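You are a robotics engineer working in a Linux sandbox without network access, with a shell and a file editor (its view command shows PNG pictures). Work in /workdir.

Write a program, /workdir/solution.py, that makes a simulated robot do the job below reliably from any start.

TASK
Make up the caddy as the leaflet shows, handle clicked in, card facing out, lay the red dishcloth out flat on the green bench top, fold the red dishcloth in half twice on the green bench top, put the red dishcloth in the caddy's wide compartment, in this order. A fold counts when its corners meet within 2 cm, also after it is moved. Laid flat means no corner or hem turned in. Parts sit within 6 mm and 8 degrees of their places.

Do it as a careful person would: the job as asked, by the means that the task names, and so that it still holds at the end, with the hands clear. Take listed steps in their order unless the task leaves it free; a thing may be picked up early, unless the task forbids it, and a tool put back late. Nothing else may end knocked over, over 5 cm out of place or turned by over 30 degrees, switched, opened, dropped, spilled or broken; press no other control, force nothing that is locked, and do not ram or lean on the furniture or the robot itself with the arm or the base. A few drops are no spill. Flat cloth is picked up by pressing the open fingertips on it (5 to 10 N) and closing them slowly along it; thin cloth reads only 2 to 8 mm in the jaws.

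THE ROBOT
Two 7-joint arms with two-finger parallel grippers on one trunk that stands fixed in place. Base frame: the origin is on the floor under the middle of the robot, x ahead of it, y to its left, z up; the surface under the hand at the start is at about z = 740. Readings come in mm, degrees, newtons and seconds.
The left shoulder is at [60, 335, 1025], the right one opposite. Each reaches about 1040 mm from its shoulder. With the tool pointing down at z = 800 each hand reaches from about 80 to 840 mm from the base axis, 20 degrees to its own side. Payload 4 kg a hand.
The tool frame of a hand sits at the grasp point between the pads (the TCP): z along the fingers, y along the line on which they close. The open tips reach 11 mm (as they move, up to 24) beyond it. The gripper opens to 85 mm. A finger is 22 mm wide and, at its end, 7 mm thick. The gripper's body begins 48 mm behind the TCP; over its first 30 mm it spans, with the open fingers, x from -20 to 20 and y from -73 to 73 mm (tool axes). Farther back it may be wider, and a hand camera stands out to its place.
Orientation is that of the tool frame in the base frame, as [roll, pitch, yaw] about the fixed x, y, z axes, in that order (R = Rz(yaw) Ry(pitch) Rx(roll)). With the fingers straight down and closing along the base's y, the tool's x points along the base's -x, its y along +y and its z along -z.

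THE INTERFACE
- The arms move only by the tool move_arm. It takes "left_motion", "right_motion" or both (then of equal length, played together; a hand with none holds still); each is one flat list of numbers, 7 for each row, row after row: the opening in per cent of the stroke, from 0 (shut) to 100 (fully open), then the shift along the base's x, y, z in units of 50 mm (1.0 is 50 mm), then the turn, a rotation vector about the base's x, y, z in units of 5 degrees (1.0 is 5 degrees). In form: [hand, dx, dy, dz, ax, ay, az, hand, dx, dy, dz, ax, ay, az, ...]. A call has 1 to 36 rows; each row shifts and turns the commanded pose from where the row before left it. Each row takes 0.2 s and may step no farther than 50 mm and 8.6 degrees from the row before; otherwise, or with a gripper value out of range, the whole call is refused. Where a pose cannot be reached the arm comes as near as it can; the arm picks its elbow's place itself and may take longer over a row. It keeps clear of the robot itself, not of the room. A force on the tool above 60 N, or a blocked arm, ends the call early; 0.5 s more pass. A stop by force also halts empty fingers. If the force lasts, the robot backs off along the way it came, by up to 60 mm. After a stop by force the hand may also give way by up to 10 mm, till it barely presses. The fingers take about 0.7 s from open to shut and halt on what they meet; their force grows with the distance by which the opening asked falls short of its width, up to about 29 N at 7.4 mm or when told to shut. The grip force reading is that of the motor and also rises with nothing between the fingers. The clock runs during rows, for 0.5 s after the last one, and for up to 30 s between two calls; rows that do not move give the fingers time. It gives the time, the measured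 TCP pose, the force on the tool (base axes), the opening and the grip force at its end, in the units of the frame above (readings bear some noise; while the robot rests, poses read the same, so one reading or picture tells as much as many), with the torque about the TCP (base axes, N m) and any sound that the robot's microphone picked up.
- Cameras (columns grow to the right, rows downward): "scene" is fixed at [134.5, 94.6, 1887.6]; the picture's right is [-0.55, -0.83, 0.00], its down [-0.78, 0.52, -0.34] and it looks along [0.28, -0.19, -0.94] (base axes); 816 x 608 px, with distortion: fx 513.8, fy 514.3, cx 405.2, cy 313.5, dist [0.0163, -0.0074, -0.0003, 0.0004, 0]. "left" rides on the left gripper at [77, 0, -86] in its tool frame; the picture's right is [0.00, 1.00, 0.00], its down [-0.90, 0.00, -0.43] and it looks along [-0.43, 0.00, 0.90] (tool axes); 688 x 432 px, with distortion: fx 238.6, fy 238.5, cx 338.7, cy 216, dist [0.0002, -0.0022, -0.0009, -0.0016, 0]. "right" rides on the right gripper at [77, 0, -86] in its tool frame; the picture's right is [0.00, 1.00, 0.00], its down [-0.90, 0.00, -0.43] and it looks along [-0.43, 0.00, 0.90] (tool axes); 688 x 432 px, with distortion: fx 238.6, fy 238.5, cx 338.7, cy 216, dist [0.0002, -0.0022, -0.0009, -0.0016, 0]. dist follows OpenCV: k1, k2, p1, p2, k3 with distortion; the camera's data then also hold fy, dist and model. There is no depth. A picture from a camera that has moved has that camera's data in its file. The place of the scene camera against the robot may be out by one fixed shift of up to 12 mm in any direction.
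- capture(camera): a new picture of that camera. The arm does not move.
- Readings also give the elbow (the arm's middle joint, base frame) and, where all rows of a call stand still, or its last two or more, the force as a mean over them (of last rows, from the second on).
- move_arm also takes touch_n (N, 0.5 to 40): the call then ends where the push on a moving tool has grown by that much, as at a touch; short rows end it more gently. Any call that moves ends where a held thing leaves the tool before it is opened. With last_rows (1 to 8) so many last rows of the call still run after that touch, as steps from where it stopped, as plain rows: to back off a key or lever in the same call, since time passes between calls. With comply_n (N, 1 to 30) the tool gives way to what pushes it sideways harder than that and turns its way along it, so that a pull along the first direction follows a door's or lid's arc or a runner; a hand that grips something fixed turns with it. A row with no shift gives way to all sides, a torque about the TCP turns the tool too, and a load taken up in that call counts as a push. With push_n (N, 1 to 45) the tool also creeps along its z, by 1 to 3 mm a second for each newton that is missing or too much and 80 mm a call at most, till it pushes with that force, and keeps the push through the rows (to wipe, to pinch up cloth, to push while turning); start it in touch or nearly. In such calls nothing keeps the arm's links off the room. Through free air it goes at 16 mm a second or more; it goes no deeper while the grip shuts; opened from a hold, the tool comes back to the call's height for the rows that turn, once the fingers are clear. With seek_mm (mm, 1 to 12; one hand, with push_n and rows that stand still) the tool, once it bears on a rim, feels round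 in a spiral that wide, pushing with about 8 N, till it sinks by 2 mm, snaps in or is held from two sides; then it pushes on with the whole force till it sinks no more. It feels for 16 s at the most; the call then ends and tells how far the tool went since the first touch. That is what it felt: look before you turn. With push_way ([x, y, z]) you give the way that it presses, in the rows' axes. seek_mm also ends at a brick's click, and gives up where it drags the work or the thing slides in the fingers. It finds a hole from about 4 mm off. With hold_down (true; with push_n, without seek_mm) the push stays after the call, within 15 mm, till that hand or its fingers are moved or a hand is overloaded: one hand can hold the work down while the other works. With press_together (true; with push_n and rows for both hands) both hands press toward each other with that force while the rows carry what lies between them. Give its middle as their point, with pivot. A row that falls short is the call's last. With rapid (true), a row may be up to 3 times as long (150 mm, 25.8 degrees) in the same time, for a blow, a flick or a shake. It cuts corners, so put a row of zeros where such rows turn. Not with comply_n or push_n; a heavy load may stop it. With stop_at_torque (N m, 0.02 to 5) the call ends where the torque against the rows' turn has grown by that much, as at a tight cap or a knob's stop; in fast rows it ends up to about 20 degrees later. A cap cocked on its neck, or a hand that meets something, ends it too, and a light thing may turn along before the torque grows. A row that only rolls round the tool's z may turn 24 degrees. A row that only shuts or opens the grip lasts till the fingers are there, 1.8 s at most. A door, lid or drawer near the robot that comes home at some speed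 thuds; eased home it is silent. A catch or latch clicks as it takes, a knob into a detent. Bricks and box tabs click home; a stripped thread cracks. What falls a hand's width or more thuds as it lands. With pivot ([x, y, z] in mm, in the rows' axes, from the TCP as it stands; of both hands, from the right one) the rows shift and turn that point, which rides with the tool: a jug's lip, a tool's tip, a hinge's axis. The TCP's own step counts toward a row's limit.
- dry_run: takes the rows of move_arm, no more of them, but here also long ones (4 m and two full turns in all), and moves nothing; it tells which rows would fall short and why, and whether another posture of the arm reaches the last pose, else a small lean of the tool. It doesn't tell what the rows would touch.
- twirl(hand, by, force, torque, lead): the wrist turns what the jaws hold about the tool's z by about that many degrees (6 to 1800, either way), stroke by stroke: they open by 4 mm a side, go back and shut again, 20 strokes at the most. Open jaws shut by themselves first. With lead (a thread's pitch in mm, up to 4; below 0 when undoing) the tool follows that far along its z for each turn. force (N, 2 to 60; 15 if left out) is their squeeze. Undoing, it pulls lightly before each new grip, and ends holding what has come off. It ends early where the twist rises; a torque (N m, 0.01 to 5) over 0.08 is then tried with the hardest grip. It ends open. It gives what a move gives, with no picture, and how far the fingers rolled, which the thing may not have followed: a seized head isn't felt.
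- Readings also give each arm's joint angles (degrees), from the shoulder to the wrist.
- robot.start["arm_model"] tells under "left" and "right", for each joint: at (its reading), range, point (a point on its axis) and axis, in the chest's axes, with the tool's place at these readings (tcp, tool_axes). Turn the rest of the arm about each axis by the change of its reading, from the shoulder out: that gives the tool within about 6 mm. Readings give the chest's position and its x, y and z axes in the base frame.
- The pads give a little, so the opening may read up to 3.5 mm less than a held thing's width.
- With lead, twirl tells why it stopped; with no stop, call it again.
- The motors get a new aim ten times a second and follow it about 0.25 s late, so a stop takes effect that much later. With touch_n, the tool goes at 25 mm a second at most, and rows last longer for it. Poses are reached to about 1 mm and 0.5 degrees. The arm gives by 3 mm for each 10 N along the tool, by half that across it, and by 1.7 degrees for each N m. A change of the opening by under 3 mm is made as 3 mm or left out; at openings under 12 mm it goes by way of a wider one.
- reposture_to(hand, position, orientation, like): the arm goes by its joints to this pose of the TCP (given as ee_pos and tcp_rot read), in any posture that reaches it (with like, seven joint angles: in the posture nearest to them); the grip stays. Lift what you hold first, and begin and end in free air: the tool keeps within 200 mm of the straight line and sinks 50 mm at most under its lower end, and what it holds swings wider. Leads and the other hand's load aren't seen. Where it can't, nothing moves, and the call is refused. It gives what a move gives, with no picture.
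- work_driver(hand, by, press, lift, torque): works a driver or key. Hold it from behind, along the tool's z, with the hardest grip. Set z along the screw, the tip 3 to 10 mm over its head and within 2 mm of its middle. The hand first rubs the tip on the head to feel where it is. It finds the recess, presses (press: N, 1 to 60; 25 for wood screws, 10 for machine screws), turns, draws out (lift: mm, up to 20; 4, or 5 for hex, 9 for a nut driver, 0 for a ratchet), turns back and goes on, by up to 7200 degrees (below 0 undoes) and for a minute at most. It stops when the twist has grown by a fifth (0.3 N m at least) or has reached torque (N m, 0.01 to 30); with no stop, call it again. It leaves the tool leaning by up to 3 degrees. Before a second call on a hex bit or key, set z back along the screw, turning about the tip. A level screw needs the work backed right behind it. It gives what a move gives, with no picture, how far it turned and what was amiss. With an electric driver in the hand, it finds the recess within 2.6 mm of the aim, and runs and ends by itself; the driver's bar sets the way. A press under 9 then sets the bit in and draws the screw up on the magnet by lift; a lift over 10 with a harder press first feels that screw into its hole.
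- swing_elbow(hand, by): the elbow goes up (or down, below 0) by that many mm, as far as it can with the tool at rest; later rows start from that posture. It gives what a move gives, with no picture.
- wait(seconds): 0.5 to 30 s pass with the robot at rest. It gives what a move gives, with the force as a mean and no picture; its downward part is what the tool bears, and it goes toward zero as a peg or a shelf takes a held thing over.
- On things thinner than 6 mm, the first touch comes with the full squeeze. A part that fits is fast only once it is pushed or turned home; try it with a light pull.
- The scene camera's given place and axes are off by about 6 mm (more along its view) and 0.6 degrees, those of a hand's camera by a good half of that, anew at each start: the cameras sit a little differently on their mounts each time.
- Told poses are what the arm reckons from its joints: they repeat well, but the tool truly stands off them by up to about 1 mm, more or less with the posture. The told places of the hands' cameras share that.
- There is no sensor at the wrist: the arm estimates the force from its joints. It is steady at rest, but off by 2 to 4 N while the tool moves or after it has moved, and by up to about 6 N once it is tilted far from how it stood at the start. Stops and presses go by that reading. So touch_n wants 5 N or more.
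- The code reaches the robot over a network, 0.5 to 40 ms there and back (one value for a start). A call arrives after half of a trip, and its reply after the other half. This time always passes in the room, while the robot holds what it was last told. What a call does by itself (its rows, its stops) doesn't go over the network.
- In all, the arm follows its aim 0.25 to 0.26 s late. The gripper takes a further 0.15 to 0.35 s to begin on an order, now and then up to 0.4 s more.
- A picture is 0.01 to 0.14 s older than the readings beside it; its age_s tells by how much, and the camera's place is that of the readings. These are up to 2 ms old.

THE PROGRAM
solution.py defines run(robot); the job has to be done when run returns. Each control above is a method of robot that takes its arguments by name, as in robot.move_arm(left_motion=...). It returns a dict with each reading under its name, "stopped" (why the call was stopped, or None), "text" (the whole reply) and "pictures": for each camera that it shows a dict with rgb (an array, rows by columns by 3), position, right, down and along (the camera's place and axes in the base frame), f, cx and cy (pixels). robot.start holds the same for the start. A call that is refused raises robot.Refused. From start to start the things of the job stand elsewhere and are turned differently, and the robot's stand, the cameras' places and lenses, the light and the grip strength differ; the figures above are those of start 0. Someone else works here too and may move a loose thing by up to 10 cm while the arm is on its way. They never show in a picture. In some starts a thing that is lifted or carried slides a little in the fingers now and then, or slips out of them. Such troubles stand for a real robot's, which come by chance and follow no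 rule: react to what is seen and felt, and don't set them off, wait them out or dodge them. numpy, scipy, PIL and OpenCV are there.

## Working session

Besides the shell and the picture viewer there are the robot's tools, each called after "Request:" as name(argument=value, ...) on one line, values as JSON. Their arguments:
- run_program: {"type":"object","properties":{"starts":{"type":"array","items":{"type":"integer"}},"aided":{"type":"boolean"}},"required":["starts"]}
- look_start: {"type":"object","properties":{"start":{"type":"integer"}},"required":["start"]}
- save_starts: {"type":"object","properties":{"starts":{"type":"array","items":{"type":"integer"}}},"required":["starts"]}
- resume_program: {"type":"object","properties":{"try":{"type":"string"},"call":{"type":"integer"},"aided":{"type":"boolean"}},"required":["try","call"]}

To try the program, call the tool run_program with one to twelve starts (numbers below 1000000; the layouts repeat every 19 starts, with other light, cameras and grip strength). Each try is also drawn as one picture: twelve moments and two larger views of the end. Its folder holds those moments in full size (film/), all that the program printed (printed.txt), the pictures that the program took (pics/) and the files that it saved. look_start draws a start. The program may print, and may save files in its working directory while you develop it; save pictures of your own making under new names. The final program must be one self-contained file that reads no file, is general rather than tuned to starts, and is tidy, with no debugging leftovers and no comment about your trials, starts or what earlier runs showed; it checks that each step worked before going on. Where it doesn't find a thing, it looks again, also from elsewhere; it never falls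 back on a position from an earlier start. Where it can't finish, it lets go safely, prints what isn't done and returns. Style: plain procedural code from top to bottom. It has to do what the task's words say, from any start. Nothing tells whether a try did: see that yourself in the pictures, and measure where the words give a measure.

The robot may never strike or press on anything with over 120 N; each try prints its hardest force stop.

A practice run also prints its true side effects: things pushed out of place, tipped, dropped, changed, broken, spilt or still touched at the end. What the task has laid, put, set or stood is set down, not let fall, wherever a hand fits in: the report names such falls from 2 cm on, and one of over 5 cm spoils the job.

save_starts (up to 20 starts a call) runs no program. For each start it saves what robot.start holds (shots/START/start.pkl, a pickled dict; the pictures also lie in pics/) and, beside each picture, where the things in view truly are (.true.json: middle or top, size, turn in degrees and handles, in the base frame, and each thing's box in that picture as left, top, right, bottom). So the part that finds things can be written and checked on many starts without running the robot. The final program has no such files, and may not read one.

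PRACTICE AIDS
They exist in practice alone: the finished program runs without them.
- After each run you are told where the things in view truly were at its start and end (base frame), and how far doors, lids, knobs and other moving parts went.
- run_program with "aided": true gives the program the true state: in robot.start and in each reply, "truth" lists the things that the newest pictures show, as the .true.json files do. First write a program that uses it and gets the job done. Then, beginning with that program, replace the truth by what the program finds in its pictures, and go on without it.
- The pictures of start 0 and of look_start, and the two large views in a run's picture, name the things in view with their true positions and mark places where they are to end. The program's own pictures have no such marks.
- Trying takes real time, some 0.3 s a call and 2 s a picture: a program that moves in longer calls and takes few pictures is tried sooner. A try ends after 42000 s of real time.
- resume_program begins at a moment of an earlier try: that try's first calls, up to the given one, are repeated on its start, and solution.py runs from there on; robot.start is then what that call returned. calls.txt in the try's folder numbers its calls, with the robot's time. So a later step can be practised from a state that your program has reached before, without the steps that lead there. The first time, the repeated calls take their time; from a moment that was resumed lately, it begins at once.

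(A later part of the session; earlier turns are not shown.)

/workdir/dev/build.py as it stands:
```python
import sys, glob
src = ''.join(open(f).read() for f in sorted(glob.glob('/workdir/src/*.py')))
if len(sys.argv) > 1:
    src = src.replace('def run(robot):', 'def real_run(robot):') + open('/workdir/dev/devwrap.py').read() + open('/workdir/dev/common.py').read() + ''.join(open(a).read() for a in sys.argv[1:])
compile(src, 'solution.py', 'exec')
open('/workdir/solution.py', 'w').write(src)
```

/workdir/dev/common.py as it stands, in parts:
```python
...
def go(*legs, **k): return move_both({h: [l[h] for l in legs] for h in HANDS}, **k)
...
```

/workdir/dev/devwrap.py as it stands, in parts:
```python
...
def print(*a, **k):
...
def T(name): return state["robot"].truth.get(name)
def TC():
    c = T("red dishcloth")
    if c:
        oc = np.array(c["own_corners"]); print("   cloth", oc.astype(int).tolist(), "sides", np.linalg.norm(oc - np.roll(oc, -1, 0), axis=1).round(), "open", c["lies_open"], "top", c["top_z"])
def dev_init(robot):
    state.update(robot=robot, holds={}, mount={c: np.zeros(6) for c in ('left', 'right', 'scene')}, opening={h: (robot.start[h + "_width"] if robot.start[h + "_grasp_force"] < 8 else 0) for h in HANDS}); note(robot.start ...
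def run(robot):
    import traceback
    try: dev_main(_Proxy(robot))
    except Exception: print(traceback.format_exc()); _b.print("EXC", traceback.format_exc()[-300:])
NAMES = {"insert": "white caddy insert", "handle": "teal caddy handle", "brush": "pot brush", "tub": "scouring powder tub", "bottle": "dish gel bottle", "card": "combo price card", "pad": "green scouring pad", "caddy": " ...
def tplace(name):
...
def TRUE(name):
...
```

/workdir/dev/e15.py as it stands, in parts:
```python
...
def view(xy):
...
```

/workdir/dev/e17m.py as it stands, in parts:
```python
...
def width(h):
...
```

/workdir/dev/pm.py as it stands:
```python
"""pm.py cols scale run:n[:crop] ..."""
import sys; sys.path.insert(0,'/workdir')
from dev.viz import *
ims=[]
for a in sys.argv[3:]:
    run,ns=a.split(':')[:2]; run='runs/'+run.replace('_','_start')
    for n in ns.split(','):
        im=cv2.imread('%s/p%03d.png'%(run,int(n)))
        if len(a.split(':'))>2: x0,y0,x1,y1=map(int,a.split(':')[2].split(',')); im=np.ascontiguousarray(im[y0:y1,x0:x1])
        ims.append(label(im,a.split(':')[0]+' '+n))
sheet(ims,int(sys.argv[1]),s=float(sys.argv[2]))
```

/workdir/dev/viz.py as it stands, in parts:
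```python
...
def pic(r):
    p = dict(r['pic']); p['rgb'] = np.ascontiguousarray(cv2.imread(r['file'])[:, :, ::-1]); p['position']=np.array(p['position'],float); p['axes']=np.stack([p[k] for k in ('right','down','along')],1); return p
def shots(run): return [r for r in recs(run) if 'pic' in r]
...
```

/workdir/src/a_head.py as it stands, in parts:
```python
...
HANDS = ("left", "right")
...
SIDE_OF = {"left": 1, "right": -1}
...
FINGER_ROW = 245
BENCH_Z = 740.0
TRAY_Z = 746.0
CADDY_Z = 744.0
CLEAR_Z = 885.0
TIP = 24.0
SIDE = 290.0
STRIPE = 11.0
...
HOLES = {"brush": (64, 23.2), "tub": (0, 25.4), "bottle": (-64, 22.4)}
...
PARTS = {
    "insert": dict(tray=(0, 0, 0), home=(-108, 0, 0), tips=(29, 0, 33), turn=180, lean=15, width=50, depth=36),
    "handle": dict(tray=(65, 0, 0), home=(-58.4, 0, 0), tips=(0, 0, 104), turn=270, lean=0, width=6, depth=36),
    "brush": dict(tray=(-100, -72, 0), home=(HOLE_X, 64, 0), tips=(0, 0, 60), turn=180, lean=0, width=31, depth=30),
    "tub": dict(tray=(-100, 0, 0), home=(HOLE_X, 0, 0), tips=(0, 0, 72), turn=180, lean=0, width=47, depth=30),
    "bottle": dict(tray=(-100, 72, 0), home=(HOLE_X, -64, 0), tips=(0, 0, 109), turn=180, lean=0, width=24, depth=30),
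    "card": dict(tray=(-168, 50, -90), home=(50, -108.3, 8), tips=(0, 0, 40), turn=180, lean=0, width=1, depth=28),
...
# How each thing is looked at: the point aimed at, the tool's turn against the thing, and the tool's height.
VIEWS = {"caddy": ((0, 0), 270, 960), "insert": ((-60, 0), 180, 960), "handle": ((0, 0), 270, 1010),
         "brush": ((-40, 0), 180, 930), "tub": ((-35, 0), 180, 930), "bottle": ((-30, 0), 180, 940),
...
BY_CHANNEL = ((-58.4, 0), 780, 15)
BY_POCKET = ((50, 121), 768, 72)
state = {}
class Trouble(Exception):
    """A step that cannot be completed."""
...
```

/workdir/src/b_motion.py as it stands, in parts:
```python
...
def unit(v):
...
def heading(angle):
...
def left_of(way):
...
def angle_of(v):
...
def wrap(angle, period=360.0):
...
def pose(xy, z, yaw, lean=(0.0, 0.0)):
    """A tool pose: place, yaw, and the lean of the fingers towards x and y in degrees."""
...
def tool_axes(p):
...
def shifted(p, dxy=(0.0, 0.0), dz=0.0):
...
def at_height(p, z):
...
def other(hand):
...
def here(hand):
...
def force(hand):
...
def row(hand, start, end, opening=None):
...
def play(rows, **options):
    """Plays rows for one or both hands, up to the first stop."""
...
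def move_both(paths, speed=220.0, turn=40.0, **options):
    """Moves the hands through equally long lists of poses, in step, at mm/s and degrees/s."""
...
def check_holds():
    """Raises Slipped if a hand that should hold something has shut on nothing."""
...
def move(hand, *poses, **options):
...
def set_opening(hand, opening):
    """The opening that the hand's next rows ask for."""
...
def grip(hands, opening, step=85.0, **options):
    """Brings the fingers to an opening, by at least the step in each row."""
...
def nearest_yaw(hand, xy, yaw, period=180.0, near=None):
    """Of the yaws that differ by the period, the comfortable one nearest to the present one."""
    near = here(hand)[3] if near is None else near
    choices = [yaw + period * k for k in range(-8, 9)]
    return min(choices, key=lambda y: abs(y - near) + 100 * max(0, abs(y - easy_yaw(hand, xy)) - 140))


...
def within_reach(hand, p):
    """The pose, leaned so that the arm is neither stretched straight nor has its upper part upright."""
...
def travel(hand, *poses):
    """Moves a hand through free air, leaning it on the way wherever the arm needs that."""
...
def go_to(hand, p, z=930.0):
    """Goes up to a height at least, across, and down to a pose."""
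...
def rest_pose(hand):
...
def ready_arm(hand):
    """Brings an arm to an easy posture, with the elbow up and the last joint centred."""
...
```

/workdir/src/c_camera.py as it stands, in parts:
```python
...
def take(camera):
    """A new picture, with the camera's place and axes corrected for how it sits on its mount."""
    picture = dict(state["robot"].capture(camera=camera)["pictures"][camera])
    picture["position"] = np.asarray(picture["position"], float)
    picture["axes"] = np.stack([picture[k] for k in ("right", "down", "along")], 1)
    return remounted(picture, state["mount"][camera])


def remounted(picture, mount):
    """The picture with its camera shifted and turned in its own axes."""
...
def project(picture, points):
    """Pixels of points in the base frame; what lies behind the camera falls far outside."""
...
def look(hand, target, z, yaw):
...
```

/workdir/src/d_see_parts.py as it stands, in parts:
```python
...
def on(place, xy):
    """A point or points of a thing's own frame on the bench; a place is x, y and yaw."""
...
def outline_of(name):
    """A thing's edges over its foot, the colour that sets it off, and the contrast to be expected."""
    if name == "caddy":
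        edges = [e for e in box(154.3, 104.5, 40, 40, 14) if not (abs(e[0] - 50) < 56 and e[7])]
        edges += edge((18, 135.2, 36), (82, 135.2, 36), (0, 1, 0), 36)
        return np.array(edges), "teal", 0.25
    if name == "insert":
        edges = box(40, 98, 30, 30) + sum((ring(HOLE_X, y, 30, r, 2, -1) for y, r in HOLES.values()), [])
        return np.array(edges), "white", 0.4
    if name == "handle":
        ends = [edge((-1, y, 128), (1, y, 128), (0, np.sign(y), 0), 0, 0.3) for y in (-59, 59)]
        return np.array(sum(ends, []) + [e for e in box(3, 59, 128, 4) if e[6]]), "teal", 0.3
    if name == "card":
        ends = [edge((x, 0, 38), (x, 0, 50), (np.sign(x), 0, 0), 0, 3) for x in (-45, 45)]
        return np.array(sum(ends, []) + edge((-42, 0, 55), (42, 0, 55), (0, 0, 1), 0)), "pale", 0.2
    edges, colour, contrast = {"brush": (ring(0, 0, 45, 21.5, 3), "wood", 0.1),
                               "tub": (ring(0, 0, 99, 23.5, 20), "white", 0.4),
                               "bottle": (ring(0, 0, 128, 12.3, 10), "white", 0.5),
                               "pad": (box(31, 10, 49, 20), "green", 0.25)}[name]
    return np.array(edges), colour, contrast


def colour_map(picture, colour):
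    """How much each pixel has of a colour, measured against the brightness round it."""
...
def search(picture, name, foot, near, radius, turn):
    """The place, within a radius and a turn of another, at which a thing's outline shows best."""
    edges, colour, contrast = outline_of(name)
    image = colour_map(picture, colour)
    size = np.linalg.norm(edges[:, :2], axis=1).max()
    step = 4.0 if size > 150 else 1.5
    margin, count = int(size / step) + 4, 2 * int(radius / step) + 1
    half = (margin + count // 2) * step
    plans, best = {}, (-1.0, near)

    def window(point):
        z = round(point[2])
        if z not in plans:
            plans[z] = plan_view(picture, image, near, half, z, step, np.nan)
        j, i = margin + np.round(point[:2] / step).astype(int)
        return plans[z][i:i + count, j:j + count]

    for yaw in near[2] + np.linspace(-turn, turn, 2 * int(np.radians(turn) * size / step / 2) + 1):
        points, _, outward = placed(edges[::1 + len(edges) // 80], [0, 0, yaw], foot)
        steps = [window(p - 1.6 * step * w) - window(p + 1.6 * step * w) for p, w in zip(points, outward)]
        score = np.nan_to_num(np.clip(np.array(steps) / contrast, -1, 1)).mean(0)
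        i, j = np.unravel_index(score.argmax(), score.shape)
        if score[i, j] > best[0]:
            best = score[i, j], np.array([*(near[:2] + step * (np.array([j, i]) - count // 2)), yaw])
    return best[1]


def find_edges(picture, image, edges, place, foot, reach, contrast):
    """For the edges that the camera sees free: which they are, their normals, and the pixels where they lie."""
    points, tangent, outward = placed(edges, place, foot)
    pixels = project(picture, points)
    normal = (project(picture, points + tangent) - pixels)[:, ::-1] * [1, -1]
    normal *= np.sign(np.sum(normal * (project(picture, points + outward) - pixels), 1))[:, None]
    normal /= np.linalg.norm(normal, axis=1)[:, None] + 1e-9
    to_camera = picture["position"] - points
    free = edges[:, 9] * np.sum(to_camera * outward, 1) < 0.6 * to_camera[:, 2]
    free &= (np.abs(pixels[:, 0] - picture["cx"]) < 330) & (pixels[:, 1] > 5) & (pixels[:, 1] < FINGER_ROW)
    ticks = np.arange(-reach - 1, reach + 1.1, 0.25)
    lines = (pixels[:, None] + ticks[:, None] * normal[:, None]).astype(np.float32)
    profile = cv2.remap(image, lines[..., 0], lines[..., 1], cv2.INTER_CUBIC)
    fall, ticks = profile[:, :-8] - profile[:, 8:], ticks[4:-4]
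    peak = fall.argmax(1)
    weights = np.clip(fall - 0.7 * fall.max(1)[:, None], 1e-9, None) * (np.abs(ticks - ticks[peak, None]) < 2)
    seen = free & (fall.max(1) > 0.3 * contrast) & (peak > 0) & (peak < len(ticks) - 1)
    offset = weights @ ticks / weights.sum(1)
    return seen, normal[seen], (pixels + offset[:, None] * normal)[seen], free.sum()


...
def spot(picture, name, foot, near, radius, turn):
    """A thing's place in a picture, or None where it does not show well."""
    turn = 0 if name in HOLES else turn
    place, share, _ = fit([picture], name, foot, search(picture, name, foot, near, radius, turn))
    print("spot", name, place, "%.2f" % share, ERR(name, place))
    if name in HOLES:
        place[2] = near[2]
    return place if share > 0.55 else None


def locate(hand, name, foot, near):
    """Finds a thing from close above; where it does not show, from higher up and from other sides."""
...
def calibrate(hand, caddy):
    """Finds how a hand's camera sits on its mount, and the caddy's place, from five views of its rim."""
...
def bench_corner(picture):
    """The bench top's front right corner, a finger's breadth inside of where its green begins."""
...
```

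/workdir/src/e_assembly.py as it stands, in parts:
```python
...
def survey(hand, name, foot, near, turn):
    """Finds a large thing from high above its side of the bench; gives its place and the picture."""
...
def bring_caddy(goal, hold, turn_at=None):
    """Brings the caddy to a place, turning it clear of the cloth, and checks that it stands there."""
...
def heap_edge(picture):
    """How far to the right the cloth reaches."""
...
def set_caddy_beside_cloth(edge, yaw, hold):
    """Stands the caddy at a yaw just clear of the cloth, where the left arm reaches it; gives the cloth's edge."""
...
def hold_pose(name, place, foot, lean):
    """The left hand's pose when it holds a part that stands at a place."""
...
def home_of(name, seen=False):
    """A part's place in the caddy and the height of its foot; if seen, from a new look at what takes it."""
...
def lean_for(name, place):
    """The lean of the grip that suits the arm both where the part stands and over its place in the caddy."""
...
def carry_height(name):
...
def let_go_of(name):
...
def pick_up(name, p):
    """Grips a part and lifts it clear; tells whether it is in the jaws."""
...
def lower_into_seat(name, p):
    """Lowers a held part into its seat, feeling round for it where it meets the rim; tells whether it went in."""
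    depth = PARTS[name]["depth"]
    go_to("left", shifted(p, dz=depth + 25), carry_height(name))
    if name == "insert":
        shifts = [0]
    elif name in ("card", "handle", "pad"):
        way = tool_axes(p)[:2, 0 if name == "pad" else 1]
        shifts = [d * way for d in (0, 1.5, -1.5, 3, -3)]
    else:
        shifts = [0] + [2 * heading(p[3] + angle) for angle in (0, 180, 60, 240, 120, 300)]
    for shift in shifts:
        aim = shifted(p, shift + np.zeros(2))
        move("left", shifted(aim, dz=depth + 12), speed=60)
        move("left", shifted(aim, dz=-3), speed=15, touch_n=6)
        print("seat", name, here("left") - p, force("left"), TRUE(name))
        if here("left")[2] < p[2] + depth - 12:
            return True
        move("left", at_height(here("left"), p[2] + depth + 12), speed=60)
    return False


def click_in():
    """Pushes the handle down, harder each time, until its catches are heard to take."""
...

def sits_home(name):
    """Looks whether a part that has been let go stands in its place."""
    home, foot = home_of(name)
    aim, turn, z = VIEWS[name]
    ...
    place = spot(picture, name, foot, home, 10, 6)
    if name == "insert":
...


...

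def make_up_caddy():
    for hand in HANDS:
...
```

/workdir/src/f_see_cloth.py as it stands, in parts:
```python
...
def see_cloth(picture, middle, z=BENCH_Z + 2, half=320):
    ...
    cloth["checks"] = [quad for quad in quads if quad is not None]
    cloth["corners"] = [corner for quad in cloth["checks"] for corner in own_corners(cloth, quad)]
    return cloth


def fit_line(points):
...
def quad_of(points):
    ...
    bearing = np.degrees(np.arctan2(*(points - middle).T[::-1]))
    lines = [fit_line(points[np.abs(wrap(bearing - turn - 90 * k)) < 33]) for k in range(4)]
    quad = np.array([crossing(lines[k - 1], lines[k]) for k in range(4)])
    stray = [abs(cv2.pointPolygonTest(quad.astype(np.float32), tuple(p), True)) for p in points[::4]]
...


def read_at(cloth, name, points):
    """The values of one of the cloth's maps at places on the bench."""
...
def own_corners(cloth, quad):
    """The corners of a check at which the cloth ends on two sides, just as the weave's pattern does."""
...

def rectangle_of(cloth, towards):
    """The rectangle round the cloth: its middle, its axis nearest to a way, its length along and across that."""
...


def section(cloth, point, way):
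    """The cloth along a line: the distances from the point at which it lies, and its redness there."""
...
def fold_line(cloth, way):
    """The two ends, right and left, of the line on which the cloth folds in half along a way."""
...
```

```bash
cd /workdir; python - <<'E'
p='/workdir/src/a_head.py'; s=open(p).read()
for a in ('(-100, -72, ','(-100, 0, ','(-100, 72, '):
    s=s.replace('tray='+a+'0)','tray='+a+'-90)')
s=s.replace('home=(-108, 0, 0)','home=(-109, 0, 0)').replace('"handle": ((0, 0), 270, 1010)','"handle": ((55, 0), 180, 960)')
s=s.replace('''CLEAR_Z = 885.0
''','''CLEAR_Z = 885.0
AHEAD, LEFTWARD = np.eye(2)
''')
open(p,'w').write(s)

p='/workdir/src/c_camera.py'; s=open(p).read()
s=s.replace('''    return remounted(picture, state["mount"][camera])''','''    picture["free rows"] = FINGER_ROW - 35 * (camera in state["holds"])
    return remounted(picture, state["mount"][camera])''')
open(p,'w').write(s)

p='/workdir/src/d_see_parts.py'; s=open(p).read()
a=s.index('        ends = [edge((-1, y, 128)'); b=s.index('    if name == "card"')
s=s[:a]+'''        edges = edge((-3, -52, 130), (-3, 52, 130), (0, 0, 1), 0)
        for s in (-1, 1):
            edges += edge((0, s * 91.5, 40), (0, s * 91.5, 80), (0, s, 0), 0, 4)
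            edges += edge((-2, s * 59, 94), (-2, s * 59, 122), (0, s, 0), 0, 4)
            edges += edge((-2, s * 66, 85), (-2, s * 86, 85), (0, 0, 1), 0)
        return np.array(edges), "teal", 0.3
'''+s[b:]
s=s.replace('(pixels[:, 1] < FINGER_ROW)','(pixels[:, 1] < picture["free rows"])')
s=s.replace('''    image = colour_map(picture, colour)
    size =''','''    image = colour_map(picture, colour)[:picture["free rows"] + 10]
    size =''')
open(p,'w').write(s)

p='/workdir/src/e_assembly.py'; s=open(p).read()
a=s.index('    if name == "insert":\n        shifts'); b=s.index('    for shift in shifts')
s=s[:a]+'''    if name in HOLES:
        shifts = [d * heading(p[3] + angle) for d, angle in ((0, 0), (2, 0), (2, 180), (2, 90), (2, 270), (4, 0), (4, 180))]
    else:
        way = heading(p[3] + (0 if name in ("insert", "pad") else 90))
        shifts = [d * way for d in ((0, 2) if name == "insert" else (0, 1.5, -1.5, 3, -3))]
'''+s[b:]
s=s.replace('shift + np.zeros(2)','shift')
a=s.index('def sits_home'); b=s.index('def make_up_caddy')
s=s[:a]+'''def set_back(name, p):
    go_to("left", shifted(p, dz=45), carry_height(name))
    move("left", shifted(p, dz=-2), speed=20, touch_n=6)
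    let_go_of(name)


def install(name):
    """Takes a part from the tray to its place; one that slips or will not go in is found and gripped anew."""
    print("=====", name)
    x, y, turn = PARTS[name]["tray"]
    place = np.append(on(state["tray"], (x, y)), state["tray"][2] + turn)
    for _ in range(6):
        place = locate("left", name, TRAY_Z, place)
        lean = lean_for(name, place)
        source = hold_pose(name, place, TRAY_Z, lean)
        state["clicked"] = False
        try:
            if not pick_up(name, source):
                continue
            home, foot = home_of(name, seen=True)
            if not lower_into_seat(name, hold_pose(name, home, foot, lean)) or (name == "handle" and not click_in()):
                set_back(name, source)
                continue
        except Slipped:
            print("SLIPPED", here("left"), TRUE(name))
            place[:2] += (here("left") - source)[:2]
            grip("left", PARTS[name]["width"] + 14)
            continue
        let_go_of(name)
        print("home", name, "lean", lean, TRUE(name))
        if name != "insert":
            return
        place = state["insert"] = locate("left", name, foot, home)
        if np.linalg.norm((place - home)[:2]) < 6:
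            return
    raise Trouble(f"the {name} does not go into its place")


def survey_bench():
    """Finds the tray, the caddy, the bench's edges and the cloth; gives how far to the right the cloth reaches."""
    for hand in HANDS:
        ready_arm(hand)
    state["tray"], _ = survey("left", "insert", TRAY_Z, np.array([470.0, 380.0, 0.0]), 40)
    caddy, picture = survey("right", "caddy", BENCH_Z, np.array([480.0, -230.0, 0.0]), 180)
    state["caddy"] = calibrate("right", caddy)
    picture = remounted(picture, state["mount"]["right"])
    state["front"], state["right end"] = bench_corner(picture)
    print("bench", state["front"], state["right end"])
    return heap_edge(picture)


def park_caddy(hold):
    """Stands the caddy at the right end of the bench and notes the room that is then free for the cloth."""
    go_to("left", rest_pose("left"))
    bring_caddy(np.array([state["front"] + 165, max(state["right end"] + 130, -460), 0]), hold)
    state["tray edge"] = on(state["tray"], [(95, -110), (-195, -110)])[:, 1].min()
    state["middle"] = np.array([state["front"] + 180, (state["tray edge"] + state["caddy"][1] + 135) / 2])


def make_up_caddy():
    edge = set_caddy_beside_cloth(survey_bench(), -90, BY_CHANNEL)
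    state["caddy"] = calibrate("left", state["caddy"])
    for name in PARTS:
        if name == "pad":
            go_to("left", rest_pose("left"))
            set_caddy_beside_cloth(edge, 0, BY_POCKET)
        install(name)
    park_caddy(BY_POCKET)
'''
open(p,'w').write(s)

p='/workdir/src/f_see_cloth.py'; s=open(p).read()
s=s.replace('''    cloth["corners"] = [corner for quad in cloth["checks"] for corner in own_corners(cloth, quad)]
    return cloth
''','''    corners = [corner for quad in cloth["checks"] for corner in own_corners(cloth, quad)]
    cloth["corners"] = sorted((c for c in corners if c["flaw"] < 13 and in_view(picture, c["tip"] - 10 * c["inward"])),
                              key=lambda corner: corner["flaw"])
    cloth["whole"] = in_view(picture, cloth["outline"])
    cloth["all corners"] = corners
    return cloth


def in_view(picture, points):
    points = np.atleast_2d(points)
    column, line = project(picture, np.column_stack([points, np.full(len(points), BENCH_Z)])).T
    return bool(np.all((np.abs(column - picture["cx"]) < 325) & (line > 4) & (line < picture["free rows"] + 4)))
''')
s=s.replace('''    lines = [fit_line(points[np.abs(wrap(bearing - turn - 90 * k)) < 33]) for k in range(4)]
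''','''    sides = [points[np.abs(wrap(bearing - turn - 90 * k)) < 33] for k in range(4)]
    if min(map(len, sides)) < 5:
        return None
    lines = [fit_line(side) for side in sides]
''')
s=s.replace('''def rectangle_of(''','''def tip_of(cloth, way=None):
    """The outline's outermost point, along a way if one is given, and the way from it into the cloth."""
    offsets = cloth["outline"] - cloth["middle"]
    tip = cloth["outline"][np.argmax(np.linalg.norm(offsets, axis=1) if way is None else offsets @ way)]
    points = np.argwhere(cloth["mask"])[:, ::-1] + cloth["origin"] - tip
    return {"tip": tip, "inward": unit(points[np.linalg.norm(points, axis=1) < 70].mean(0))}


def free_hem(cloth, corner):
    """Of the two hems at a corner the one that lies free farther: that length, its way, and the way into the cloth."""
    hems = []
    for way, into in (corner["ways"], corner["ways"][::-1]):
        line = corner["tip"] + np.arange(20, 140)[:, None] * way
        free = read_at(cloth, "mask", line + 8 * into) > read_at(cloth, "mask", line - 8 * into)
        hems.append((20 + np.argmin(np.append(free, False)), way, into))
    return max(hems, key=lambda hem: hem[0])


def clear_edge(cloth, way):
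    """The two corners, the left one first, of a hem that lies clear on the cloth's side towards a way."""
    for left in cloth["corners"]:
        for right in cloth["corners"]:
            along = left["tip"] - right["tip"]
            outward = -left_of(unit(along)) * way[0]
            if (0.8 * SIDE < np.linalg.norm(along) < 1.06 * SIDE and outward @ way > 0.65
                    and left["inward"] @ unit(-outward - unit(along)) > 0.85
                    and right["inward"] @ unit(-outward + unit(along)) > 0.85):
                return left, right
    return None


def lies_flat(cloth):
    return len(cloth["corners"]) == 4 and cloth["area"] > 0.94 * SIDE ** 2


def rectangle_of(''')
open(p,'w').write(s)
E
cat > src/g_cloth.py <<'E'


# ---------------------------------------------------------------- handling the cloth

def view_cloth(near=None, z=1040.0):
    """The cloth as the left hand sees it from above; looks again where it is not wholly in the picture."""
    target = state["middle"] if near is None else near
    set_opening("left", 85)
    if here("right")[1] > -400 or here("right")[2] < 950:
        go_to("right", rest_pose("right"))
    for rise in (0, 20, 70):
        cloth = see_cloth(look("left", [*target, BENCH_Z], z + rise, 180), target)
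        SHOW(cloth)
        if cloth is not None and (cloth["whole"] or rise == 70):
            return cloth
        if cloth is not None:
            target = (cloth["outline"].min(0) + cloth["outline"].max(0)) / 2
    raise Trouble("the dishcloth is not to be seen")


def slide_fingers(hands, opening, drift=None, **options):
    """Opens or shuts the fingers slowly; the hands drift by a level step or sway in their places."""
    count = max(1, int(abs(state["opening"][hands[0]] - opening) / 4))
    plan = {}
    for hand in hands:
        sway = 1.5 * tool_axes(here(hand))[:2, 1]
        steps = [sway * (-1) ** i if drift is None else np.asarray(drift) / count for i in range(count)]
        plan[hand] = [row(hand, here(hand), shifted(here(hand), step), w)
                      for step, w in zip(steps, np.linspace(state["opening"][hand], opening, count + 1)[1:])]
        plan[hand] += [row(hand, here(hand), here(hand), opening)] * 2
        set_opening(hand, opening)
        state["holds"].pop(hand, None)
    play(plan, **options)


def pinch(spots, opening=42.0, press=7.0, drift=None):
    """Presses the open fingertips on the cloth at the given poses, closes them along it and lifts a little."""
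    for hand in spots:
        set_opening(hand, opening)
    aside = {h: within_reach(h, shifted(at_height(p, 950), 110 * SIDE_OF[h] * LEFTWARD)) for h, p in spots.items()}
    above = {h: [within_reach(h, at_height(p, z)) for z in (870, BENCH_Z + TIP + 22)] for h, p in spots.items()}
    move_both({h: [aside[h]] * (len(spots) - 1) + above[h] for h in spots})
    move_both({h: [shifted(above[h][-1], dz=-18)] for h in spots}, speed=25, touch_n=10)
    play({h: [row(h, here(h), here(h))] * 3 for h in spots}, push_n=press)
    slide_fingers(list(spots), 0, drift, push_n=press)
    print("pinch", [(h, here(h)[:4], width(h), force(h)) for h in spots])
    move_both({h: [shifted(here(h), dz=25)] for h in spots}, speed=60)
    print("lifted", [(h, width(h)) for h in spots])
    state["holds"].update(dict.fromkeys(spots, 0.2))
    check_holds()


def sweep(grips, way, path, speed=130.0):
    """Moves hands in formation through (advance along a way, height, backward lean) from their poses."""
    legs = {h: [within_reach(h, pose(p[:2] + advance * way, z, p[3], p[4:] - lean * way)) for advance, z, lean in path]
            for h, p in grips.items()}
    move_both(legs, speed=speed)


def lay(grips, way, path, speed=140.0):
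    """Lifts the held cloth till it hangs at the start of a path, then lays it down along the path."""
    advance, z, _ = path[0]
    legs = {}
    for hand, p in grips.items():
        top = at_height(shifted(p, advance * way), z)
        legs[hand] = [within_reach(hand, here(hand) + (top - here(hand)) * [0.3, 0.3, 0.8, 0.3, 0.3, 0.3]),
                      within_reach(hand, top)]
    move_both(legs, speed=speed + 30)
    TC()
    sweep(grips, way, path[1:], speed)
    print("laid", [(h, here(h)[:3], width(h)) for h in grips]); TC()


def abreast(middle, span, lean=0.0):
    """Poses of both hands side by side, with their cameras outward and their fingers leaning together."""
    return {h: pose(middle + s * span / 2 * LEFTWARD, 0, 180 + 90 * s, -s * lean * LEFTWARD) for h, s in SIDE_OF.items()}


def release(hands, way, opening=34.0):
    """Opens the fingers just over the bench so that the pinched lip falls forward, and lifts them clear."""
    for hand in hands:
        set_opening(hand, opening)
        state["holds"].pop(hand, None)
    move_both({h: [shifted(here(h), way * d, d - 2) for d in (2, 4, 6)] for h in hands}, speed=12)
    move_both({h: [shifted(here(h), way * 5, 50), within_reach(h, at_height(shifted(here(h), way * 5), 890))]
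               for h in hands}, speed=150)


def spread(hands, way, opening=50.0, drag=15.0):
    """Undoes pinches on the bench: the rear fingers hold the cloth while the front ones draw the ridge flat."""
    play({h: [row(h, here(h), here(h))] * 7 for h in hands}, push_n=8)
    slide_fingers(hands, opening, way * opening / 2, push_n=9)
    if drag:
        move_both({h: [shifted(here(h), way * drag)] for h in hands}, speed=30, push_n=6)
    move_both({h: [shifted(here(h), dz=100)] for h in hands}, speed=150)


def put_cloth_down():
    """Lowers whatever the hands still hold of the cloth onto the free part of the bench, and lets go."""
    state["holds"].clear()
    holding = [hand for hand in HANDS if state["opening"][hand] == 0 and width(hand) > 0.2]
    for hand in HANDS:
        if hand not in holding:
            set_opening(hand, 60)
            go_to(hand, rest_pose(hand))
    if holding:
        middle = np.mean([here(hand)[:2] for hand in holding], 0)
        shift = np.clip(middle, state["middle"] - 60, state["middle"] + 60) - middle
        move_both({h: [shifted(here(h), shift), within_reach(h, at_height(shifted(here(h), shift), 790))] for h in holding})
        release(holding, AHEAD, 50)


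# ---------------------------------------------------------------- laying the cloth out

def pinch_corner(hand, corner, yaw):
    """Pinches a corner, closing along its diagonal, with the tool as near to a yaw as may be."""
    place = corner["tip"] + 36 * corner["inward"]
    pinch({hand: pose(place, 0, nearest_yaw(hand, place, angle_of(corner["inward"]) + 90, near=yaw))})


def trail(hand):
    """Lets the cloth hang from a hand and draws it to that hand's side, so that its lowest corner trails."""
    print("trail", hand)
    way = SIDE_OF[hand] * LEFTWARD
    go_to(other(hand), rest_pose(other(hand)))
    travel(hand, shifted(here(hand), dz=200), pose(state["middle"] - 160 * way, 1165, 180))
    TC()
    sweep({hand: pose(state["middle"], 0, 180)}, way, [(80, 960, 0), (215, 860, 0)], 180)
    return state["middle"] - 120 * way


def hold_two_corners(hand, corner):
    """Starting from one corner, gets a neighbouring one into the other hand; tells whether that worked."""
    free, way = other(hand), SIDE_OF[hand] * LEFTWARD
    pinch_corner(hand, corner, 180)
    end = trail(hand)
    set_opening(free, 85)
    cloth = see_cloth(look(free, [*end, BENCH_Z], 950, 180), end)
    SHOW(cloth)
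    corners = [c for c in cloth["corners"] if c["inward"] @ way > 0.5] if cloth else []
    length, along, into = free_hem(cloth, corners[0]) if corners else (0, None, None)
    print("hem", length)
    if length < 70:
        return False
    length = np.clip(length - 15, 60, 110)
    place = corners[0]["tip"] + length * along + 14 * into
    pinch({free: pose(place, 0, nearest_yaw(free, place, angle_of(into), near=180 + 90 * SIDE_OF[free]))})
    span = 0.92 * (np.hypot(SIDE - 39, SIDE - 25 - length) - 15)
    lay(abreast(state["middle"], span), AHEAD, [(-150, 1040, 0), (20, 870, 0), (130, 800, 0)], 170)
    release([free], AHEAD, 50)
    set_opening(free, 85)
    end = state["middle"] - 80 * AHEAD
    cloth = see_cloth(look(free, [*(end - 30 * way), BENCH_Z], 950, 180), end)
    SHOW(cloth)
    if cloth is None:
        return False
    corners = [c for c in cloth["corners"] if c["inward"] @ AHEAD > 0.6]
    corner = min(corners, key=lambda c: c["tip"][0]) if corners else tip_of(cloth, -AHEAD)
    pinch_corner(free, corner, 180 + 90 * SIDE_OF[free])
    return True


def open_out(cloth, trailed):
    """Gets the cloth to lie with two neighbouring corners clear, or at least with one corner trailing."""
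    corner = cloth["corners"][0] if cloth["corners"] else tip_of(cloth, trailed)
    hand = "left" if corner["tip"][1] > 0 else "right"
    print("open_out", hand, corner["tip"], len(cloth["corners"]))
    if not cloth["corners"] and trailed is None:
        pinch_corner(hand, corner, 180)
        trail(hand)
    elif hold_two_corners(hand, corner):
        lay(abreast(state["middle"], 225), -AHEAD, [(-135, 1030, 0), (-90, 975, 0), (85, 795, 0), (105, 775, 0)], 150)
        release(HANDS, -AHEAD, 50)
        return None
    move(hand, shifted(at_height(here(hand), 800), -50 * SIDE_OF[hand] * LEFTWARD))
    release([hand], SIDE_OF[hand] * LEFTWARD, 50)
    return -SIDE_OF[hand] * LEFTWARD


def lay_by_edge(corners, way):
    """Takes a hem near both its corners, lets the cloth hang and lays it out along a way."""
    print("lay_by_edge", way)
    spots = {}
    for hand, corner in zip(HANDS, corners):
        along, into = sorted(corner["ways"], key=lambda w: w @ way, reverse=True)
        place = corner["tip"] + 15 * along + 39 * into
        spots[hand] = pose(place, 0, nearest_yaw(hand, place, angle_of(into) + 90, near=180 + 90 * SIDE_OF[hand]))
    pinch(spots)
    lay(abreast(state["middle"], SIDE - 28), way, [(-150, 1020, 0), (-105, 975, 0), (65, 795, 0), (69, 767, 0)], 150)
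    spread(HANDS, way)


def lay_out_flat():
    """Works on the cloth until it is seen to lie flat; gives that view."""
    way, trailed = AHEAD, None
    for _ in range(16):
        cloth = view_cloth()
        if lies_flat(cloth):
            return cloth
        if clear_edge(cloth, way) is None:
            way = -way
        try:
            if clear_edge(cloth, way):
                lay_by_edge(clear_edge(cloth, way), way)
                way, trailed = -way, None
            else:
                way, trailed = AHEAD, open_out(cloth, trailed)
        except Slipped:
            print("SLIPPED")
            put_cloth_down()
    raise Trouble("the dishcloth does not come to lie flat")


# ---------------------------------------------------------------- folding and stowing

def is_folded(cloth, length, breadth):
    """Whether the cloth is a rectangle of this size, with no layer jutting out and no corner turned in."""
    size = rectangle_of(cloth, AHEAD)[2]
    print("folded", size, cloth["area"] / (length * breadth))
    return size[0] < length + 18 and size[1] < breadth + 18 and cloth["area"] > 0.9 * length * breadth


def fold_first(cloth):
    """Picks the cloth up by both ends of its middle line and lays it down doubled, with the fold to the left."""
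    far, near = fold_line(cloth, LEFTWARD)
    along = unit(far - near)
    yaw = 180 + angle_of(along)
    pinch({"left": pose(far - 16 * along, 0, yaw), "right": pose(near + 16 * along, 0, yaw)})
    half = np.linalg.norm(far - near) / 2 - 16
    end = np.array([state["middle"][0], min(state["tray edge"] - 40, 130)])
    grips = {hand: pose(end + side * half * AHEAD, 0, 180) for hand, side in SIDE_OF.items()}
    lay(grips, LEFTWARD, [(-205, 915, 0), (-140, 880, 0), (-40, 800, 10), (0, 772, 12)], 130)
    release(HANDS, LEFTWARD, 28)
    return end - 55 * LEFTWARD


def pinch_across(right, left, **options):
    """Pinches the folded cloth near the open edge on its right and the fold on its left; gives the hands' span."""
    along = unit(left - right)
    yaw = angle_of(along)
    back = options.pop("lean", 0) * left_of(along)
    pinch({"left": pose(left - 15 * along, 0, yaw + 180, back - 5 * along),
           "right": pose(right + 27 * along, 0, yaw, back + 5 * along)}, **options)
    return np.linalg.norm((here("left") - here("right"))[:2]) - 2


def fold_second(cloth):
    """Picks both layers up at their middle line and lays them down doubled, with the new fold ahead."""
    span = pinch_across(*fold_line(cloth, AHEAD), opening=46, press=6)
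    if min(map(width, HANDS)) < 3:
        print("ONE LAYER")
    end = np.array([state["front"] + 270, cloth["middle"][1] + 6])
    lay(abreast(end, span, 5), AHEAD, [(-230, 915, 0), (-170, 885, 0), (-60, 810, 0), (0, 773, 0)], 130)
    release(HANDS, AHEAD)
    return end - 55 * AHEAD


def stow(cloth):
    """Draws the caddy up to the folded cloth, takes the cloth by its fold and lays it into the wide compartment."""
    go_to("left", rest_pose("left"))
    bring_caddy(np.array([state["front"] + 165, cloth["outline"][:, 1].min() - 165, 0]), BY_POCKET)
    cloth = view_cloth(cloth["middle"], 960)
    middle, way, size = rectangle_of(cloth, AHEAD)
    lip = middle + (section(cloth, middle, way)[0][-1] - 2) * way
    ticks = section(cloth, lip - 25 * way, left_of(way))[0]
    span = pinch_across(lip + ticks[0] * left_of(way), lip + ticks[-1] * left_of(way),
                        opening=48, press=5, drift=-16 * way, lean=8)
    caddy = state["caddy"]
    grips = abreast(on(caddy, (112, 6)), span, 5)
    sweep(abreast((here("left") + here("right"))[:2] / 2, span, 5), AHEAD, [(-60, 900, 0), (-70, 965, 0)], 140)
    lay(grips, AHEAD, [(-110, 965, 0), (-135, 905, 0), (-115, 880, 0), (-30, 804, 0), (0, 777, 0)], 120)
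    release(HANDS, AHEAD)
    move_both({h: [at_height(here(h), 950)] for h in HANDS})


def fold_cloth():
    cloth = lay_out_flat()
    print("FLAT"); TC()
    cloth = view_cloth(fold_first(cloth))
    print("FOLD1", is_folded(cloth, SIDE, SIDE / 2)); TC()
    cloth = view_cloth(fold_second(cloth), 960)
    print("FOLD2", is_folded(cloth, SIDE / 2, SIDE / 2)); TC()
    stow(cloth)
    view_cloth(on(state["caddy"], (50, 0)), 960)
    print("STOWED"); TC()
E
python - <<'E'
p='/workdir/dev/devwrap.py'; s=open(p).read()
a=s.index('def TC()'); b=s.index('def dev_init')
s=s[:a]+'''def TC():
    c = T("red dishcloth")
    if c:
        oc = np.array(c["own_corners"]); d = [int(np.linalg.norm(oc[i] - oc[j])) for i, j in ((0, 1), (1, 2), (2, 3), (3, 0), (0, 2), (1, 3))]
        print("      cloth", " ".join("%d,%d,%d" % (x, y, z - 740) for x, y, z in oc), "d", d, "open", c["lies_open"])
def SHOW(cloth):
    if cloth is None: return print("   see: nothing")
    c = T("red dishcloth"); oc = np.array(c["own_corners"]) if c else np.zeros((4, 3))
    def who(k): d = np.linalg.norm(oc[:, :2] - k["tip"], axis=1); return "%d:%.0f/f%.0f" % (d.argmin(), d.min(), k["flaw"])
    print("   see: area %.2f" % (cloth["area"] / SIDE ** 2), "whole" if cloth["whole"] else "CUT", [who(k) for k in cloth["all corners"]], "open", c and c["lies_open"])
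'''+s[b:]
open(p,'w').write(s)
p='/workdir/dev/viz.py'; s=open(p).read()
s=s.replace("p['position']=np.array(p['position'],float);","p['position']=np.array(p['position'],float); p['free rows']=245;")
open(p,'w').write(s)
E
: > dev/common.py
cat > dev/e18.py <<'E'
def dev_main(robot):
    dev_init(robot)
    edge = survey_bench()
    front = state["front"]
    bring_caddy(np.array([front + 165, min(edge - 215, state["caddy"][1] - 40), 0]), BY_CHANNEL, [front + 155, min(state["caddy"][1] - 40, edge - 215)])
    go_to("right", rest_pose("right"))
    state["caddy"] = calibrate("left", state["caddy"])
    park_caddy(BY_POCKET); print("STATE", {k: state[k] for k in ("front", "middle", "tray edge", "caddy", "mount")})
    fold_cloth()
E
cat > dev/e18m.py <<'E'
_k = [0]
def lies_flat(c): _k[0] += 1; return _k[0] > 4
_ce = clear_edge
def clear_edge(c, way): return _ce(c, way) if _k[0] > 2 else None
def see_cloth(picture, middle, z=742, half=320):
    mask = np.zeros((641, 641), np.uint8); mask[175:465, 175:465] = 1; o = np.asarray(middle[:2], float) - half
    cs = [{"tip": middle + np.array([a, b]) * 145., "ways": [np.array([-a, 0.]), np.array([0., -b])], "flaw": 3, "inward": unit([-a, -b])} for a in (-1, 1) for b in (-1, 1)]
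    if _k[0] == 0: cs = []
    red = np.random.rand(641, 641)
    return {"outline": cv2.findContours(mask, 0, 1)[0][0][:, 0] + o, "mask": mask, "redness": red, "origin": o, "area": 290. ** 2, "middle": np.array(middle[:2]), "corners": cs, "all corners": cs, "whole": True}
E
python dev/build.py dev/e17m.py dev/e18m.py dev/e18.py; for s in 16 8 12; do python dev/mock.py $s 160 | grep -v "seat\|grip\|=====\|cloth \|see:\|lifted" | cut -c1-190; done
```

```text
[16 16.9] calibrate right [ 473.1 -296.9  116. ] 1.00 [0. 0. 0. 0. 0. 0.] [0. 0. 0.]
[16 16.9] bench 225.0 -635.0
[39 67.1] calibrate left [ 390.  -336.9    0. ] 1.00 [0. 0. 0. 0. 0. 0.] [ -83.1  -40.  -116. ]
[52 86.6] STATE {'front': np.float64(225.0), 'middle': array([405. , -90.2]), 'tray edge': np.float64(144.67238749906286), 'caddy': array([ 390., -460.,    0.]), 'mount': {'left': array([0.,
[54 90.5] open_out right [ 260.  -235.2] 0
[58 100.1] pinch [('right', array([ 285.5, -209.7,  768. ,  135. ]), 50, array([0., 0., 0.]))]
[59 101.2] trail right
[68 121.8] open_out right [ 260.  -235.2] 4
[72 129.8] pinch [('right', array([ 285.5, -209.7,  768. ,  135. ]), 50, array([0., 0., 0.]))]
[73 130.9] trail right
[78 144.7] hem 140
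[82 153.3] pinch [('left', array([370. , 160.8, 768. , 270. ]), 50, array([0., 0., 0.]))]
[85 160.8] laid [('left', array([535. ,  38.6, 800. ]), 50), ('right', array([ 535., -219.,  800.]), 50)]
[93 174.5] pinch [('left', array([ 205.5, -209.7,  768. ,  135. ]), 50, array([0., 0., 0.]))]
[96 183.0] laid [('left', array([300. ,  22.3, 775. ]), 50), ('right', array([ 300. , -202.7,  775. ]), 50)]
[101 193.0] lay_by_edge [1. 0.]
[105 202.4] pinch [('left', array([511. ,  39.8, 768. , 270. ]), 50, array([0., 0., 0.])), ('right', array([ 511. , -220.2,  768. ,   90. ]), 50, array([0., 0., 0.]))]
[108 209.5] laid [('left', array([474. ,  40.8, 767. ]), 50), ('right', array([ 474. , -221.2,  767. ]), 50)]
[115 224.1] lay_by_edge [-1. -0.]
[119 233.5] pinch [('left', array([299. ,  39.8, 768. , 270. ]), 50, array([0., 0., 0.])), ('right', array([ 299. , -220.2,  768. ,   90. ]), 50, array([0., 0., 0.]))]
[122 240.6] laid [('left', array([336. ,  40.8, 767. ]), 50), ('right', array([ 336. , -221.2,  767. ]), 50)]
[129 255.4] FLAT
[133 264.2] pinch [('left', array([532.5, -90.5, 768. , 179.5]), 50, array([0., 0., 0.])), ('right', array([276.5, -88.2, 768. , 179.5]), 50, array([0., 0., 0.]))]
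[136 269.3] laid [('left', array([533. , 104.7, 772. ]), 50), ('right', array([277. , 104.7, 772. ]), 50)]
[141 279.1] folded [289. 289.] 2.0
[141 279.1] FOLD1 False
[145 288.7] pinch [('left', array([411.4, 178. , 768. , 268. ]), 50, array([0., 0., 0.])), ('right', array([399.7, -67.7, 768. ,  88. ]), 50, array([0., 0., 0.]))]
[148 294.8] laid [('left', array([495. , 177.7, 773. ]), 50), ('right', array([495. , -66.3, 773. ]), 50)]
[153 304.8] folded [289. 289.] 4.0
[153 304.8] FOLD2 False
[173 340.1] pinch [('left', array([566.5, 185.2, 768. , 270. ]), 50, array([0., 0., 0.])), ('right', array([566.5, -61.8, 768. ,  90. ]), 50, array([0., 0., 0.]))]
[177 349.1] laid [('left', array([ 502. , -125.8,  777. ]), 50), ('right', array([ 502. , -370.8,  777. ]), 50)]
[183 358.8] STOWED
sim time 358.8000000000003
[16 17.1] calibrate right [ 552.5 -213.8  -19. ] 1.00 [0. 0. 0. 0. 0. 0.] [0. 0. 0.]
[16 17.1] bench 325.0 -485.0
[51 61.7] calibrate left [ 490.  -253.8    0. ] 1.00 [0. 0. 0. 0. 0. 0.] [-62.5 -40.   19. ]
[64 80.8] STATE {'front': np.float64(325.0), 'middle': array([505.,  59.]), 'tray edge': np.float64(337.94523970962285), 'caddy': array([ 490., -355.,    0.]), 'mount': {'left': array([0., 0
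[67 87.8] open_out right [360. -86.] 0
[71 96.4] pinch [('right', array([385.5, -60.6, 768. , 135. ]), 50, array([0., 0., 0.]))]
[72 97.5] trail right
[81 117.7] open_out right [360. -86.] 4
[85 126.3] pinch [('right', array([385.5, -60.6, 768. , 135. ]), 50, array([0., 0., 0.]))]
[86 127.4] trail right
[91 140.4] hem 140
[95 149.0] pinch [('left', array([470., 310., 768., 270.]), 50, array([0., 0., 0.]))]
[98 156.3] laid [('left', array([635. , 187.8, 800. ]), 50), ('right', array([635. , -69.8, 800. ]), 50)]
[106 170.0] pinch [('left', array([305.5, -60.6, 768. , 135. ]), 50, array([0., 0., 0.]))]
[109 178.5] laid [('left', array([400. , 171.5, 775. ]), 50), ('right', array([400. , -53.5, 775. ]), 50)]
[114 188.9] lay_by_edge [1. 0.]
[118 198.3] pinch [('left', array([611., 189., 768., 270.]), 50, array([0., 0., 0.])), ('right', array([611., -71., 768.,  90.]), 50, array([0., 0., 0.]))]
[121 205.4] laid [('left', array([574., 190., 767.]), 50), ('right', array([574., -72., 767.]), 50)]
[128 220.8] lay_by_edge [-1. -0.]
[132 230.2] pinch [('left', array([399., 189., 768., 270.]), 50, array([0., 0., 0.])), ('right', array([399., -71., 768.,  90.]), 50, array([0., 0., 0.]))]
[135 237.3] laid [('left', array([436., 190., 767.]), 50), ('right', array([436., -72., 767.]), 50)]
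[142 252.5] FLAT
[146 261.9] pinch [('left', array([632.5,  60.8, 768. , 180.3]), 50, array([0., 0., 0.])), ('right', array([376.5,  59.6, 768. , 180.3]), 50, array([0., 0., 0.]))]
[149 267.6] laid [('left', array([633., 130., 772.]), 50), ('right', array([377., 130., 772.]), 50)]
[154 277.4] folded [289. 289.] 2.0
[154 277.4] FOLD1 False
[158 287.0] pinch [('left', array([506.8, 203.5, 768. , 271.4]), 50, array([0., 0., 0.])), ('right', array([510. , -42.5, 768. ,  91.4]), 50, array([0., 0., 0.]))]
[161 293.1] laid [('left', array([595., 203., 773.]), 50), ('right', array([595., -41., 773.]), 50)]
[166 303.3] folded [289. 289.] 4.0
[166 303.3] FOLD2 False
[186 338.0] pinch [('left', array([666.5, 210.5, 768. , 270. ]), 50, array([0., 0., 0.])), ('right', array([666.5, -36.5, 768. ,  90. ]), 50, array([0., 0., 0.]))]
[190 347.0] laid [('left', array([ 602. , -100.5,  777. ]), 50), ('right', array([ 602. , -345.5,  777. ]), 50)]
[196 356.7] STOWED
sim time 356.7000000000003
[16 17.7] calibrate right [455.2 -88.1  73. ] 1.00 [0. 0. 0. 0. 0. 0.] [0. 0. 0.]
[16 17.7] bench 225.0 -435.0
[39 62.3] calibrate left [ 390. -152.    0.] 1.00 [0. 0. 0. 0. 0. 0.] [-65.2 -63.9 -73. ]
[52 81.2] STATE {'front': np.float64(225.0), 'middle': array([405. , 101.1]), 'tray edge': np.float64(372.21954117229757), 'caddy': array([ 390., -305.,    0.]), 'mount': {'left': array([0.,
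[55 88.0] open_out right [260.  -43.9] 0
[59 96.8] pinch [('right', array([285.5, -18.4, 768. , 135. ]), 50, array([0., 0., 0.]))]
[60 97.9] trail right
[69 117.9] open_out right [260.  -43.9] 4
[73 126.7] pinch [('right', array([285.5, -18.4, 768. , 135. ]), 50, array([0., 0., 0.]))]
[74 127.8] trail right
[79 140.4] hem 140
[83 149.0] pinch [('left', array([370. , 352.1, 768. , 270. ]), 50, array([0., 0., 0.]))]
[86 156.3] laid [('left', array([535. , 229.9, 800. ]), 50), ('right', array([535. , -27.7, 800. ]), 50)]
[94 170.0] pinch [('left', array([205.5, -18.4, 768. , 135. ]), 50, array([0., 0., 0.]))]
[97 178.5] laid [('left', array([300. , 213.6, 775. ]), 50), ('right', array([300. , -11.4, 775. ]), 50)]
[102 189.3] lay_by_edge [1. 0.]
[106 198.7] pinch [('left', array([511. , 231.1, 768. , 270. ]), 50, array([0., 0., 0.])), ('right', array([511. , -28.9, 768. ,  90. ]), 50, array([0., 0., 0.]))]
[109 205.8] laid [('left', array([474. , 232.1, 767. ]), 50), ('right', array([474. , -29.9, 767. ]), 50)]
[116 221.2] lay_by_edge [-1. -0.]
[120 231.2] pinch [('left', array([299. , 231.1, 768. , 270. ]), 50, array([0., 0., 0.])), ('right', array([299. , -28.9, 768. , 270. ]), 50, array([0., 0., 0.]))]
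[123 240.5] laid [('left', array([336. , 232.1, 767. ]), 50), ('right', array([336. , -29.9, 767. ]), 50)]
[130 255.9] FLAT
[134 265.5] pinch [('left', array([532.4,  94.3, 768. , 178.4]), 50, array([0., 0., 0.])), ('right', array([276.6, 101.7, 768. , 178.4]), 50, array([0., 0., 0.]))]
[137 271.2] laid [('left', array([533., 130., 772.]), 50), ('right', array([277., 130., 772.]), 50)]
[142 281.0] folded [289. 289.] 2.0
[142 281.0] FOLD1 False
[146 290.6] pinch [('left', array([405. , 203.4, 768. , 268.7]), 50, array([0., 0., 0.])), ('right', array([396.6, -42.4, 768. ,  88.7]), 50, array([0., 0., 0.]))]
[149 296.7] laid [('left', array([495., 203., 773.]), 50), ('right', array([495., -41., 773.]), 50)]
[154 306.9] folded [289. 289.] 4.0
[154 306.9] FOLD2 False
[174 341.2] pinch [('left', array([566.5, 210.5, 768. , 270. ]), 50, array([0., 0., 0.])), ('right', array([566.5, -36.5, 768. ,  90. ]), 50, array([0., 0., 0.]))]
[178 350.2] laid [('left', array([ 502. , -100.5,  777. ]), 50), ('right', array([ 502. , -345.5,  777. ]), 50)]
[184 359.9] STOWED
sim time 359.9000000000003
```

```bash
cd /workdir; sed -i 's/abs(y - easy_yaw(hand, xy)) - 140/abs(y - easy_yaw(hand, xy)) - 158/' src/b_motion.py; python dev/build.py dev/e18.py
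```

```text
(no output)
```

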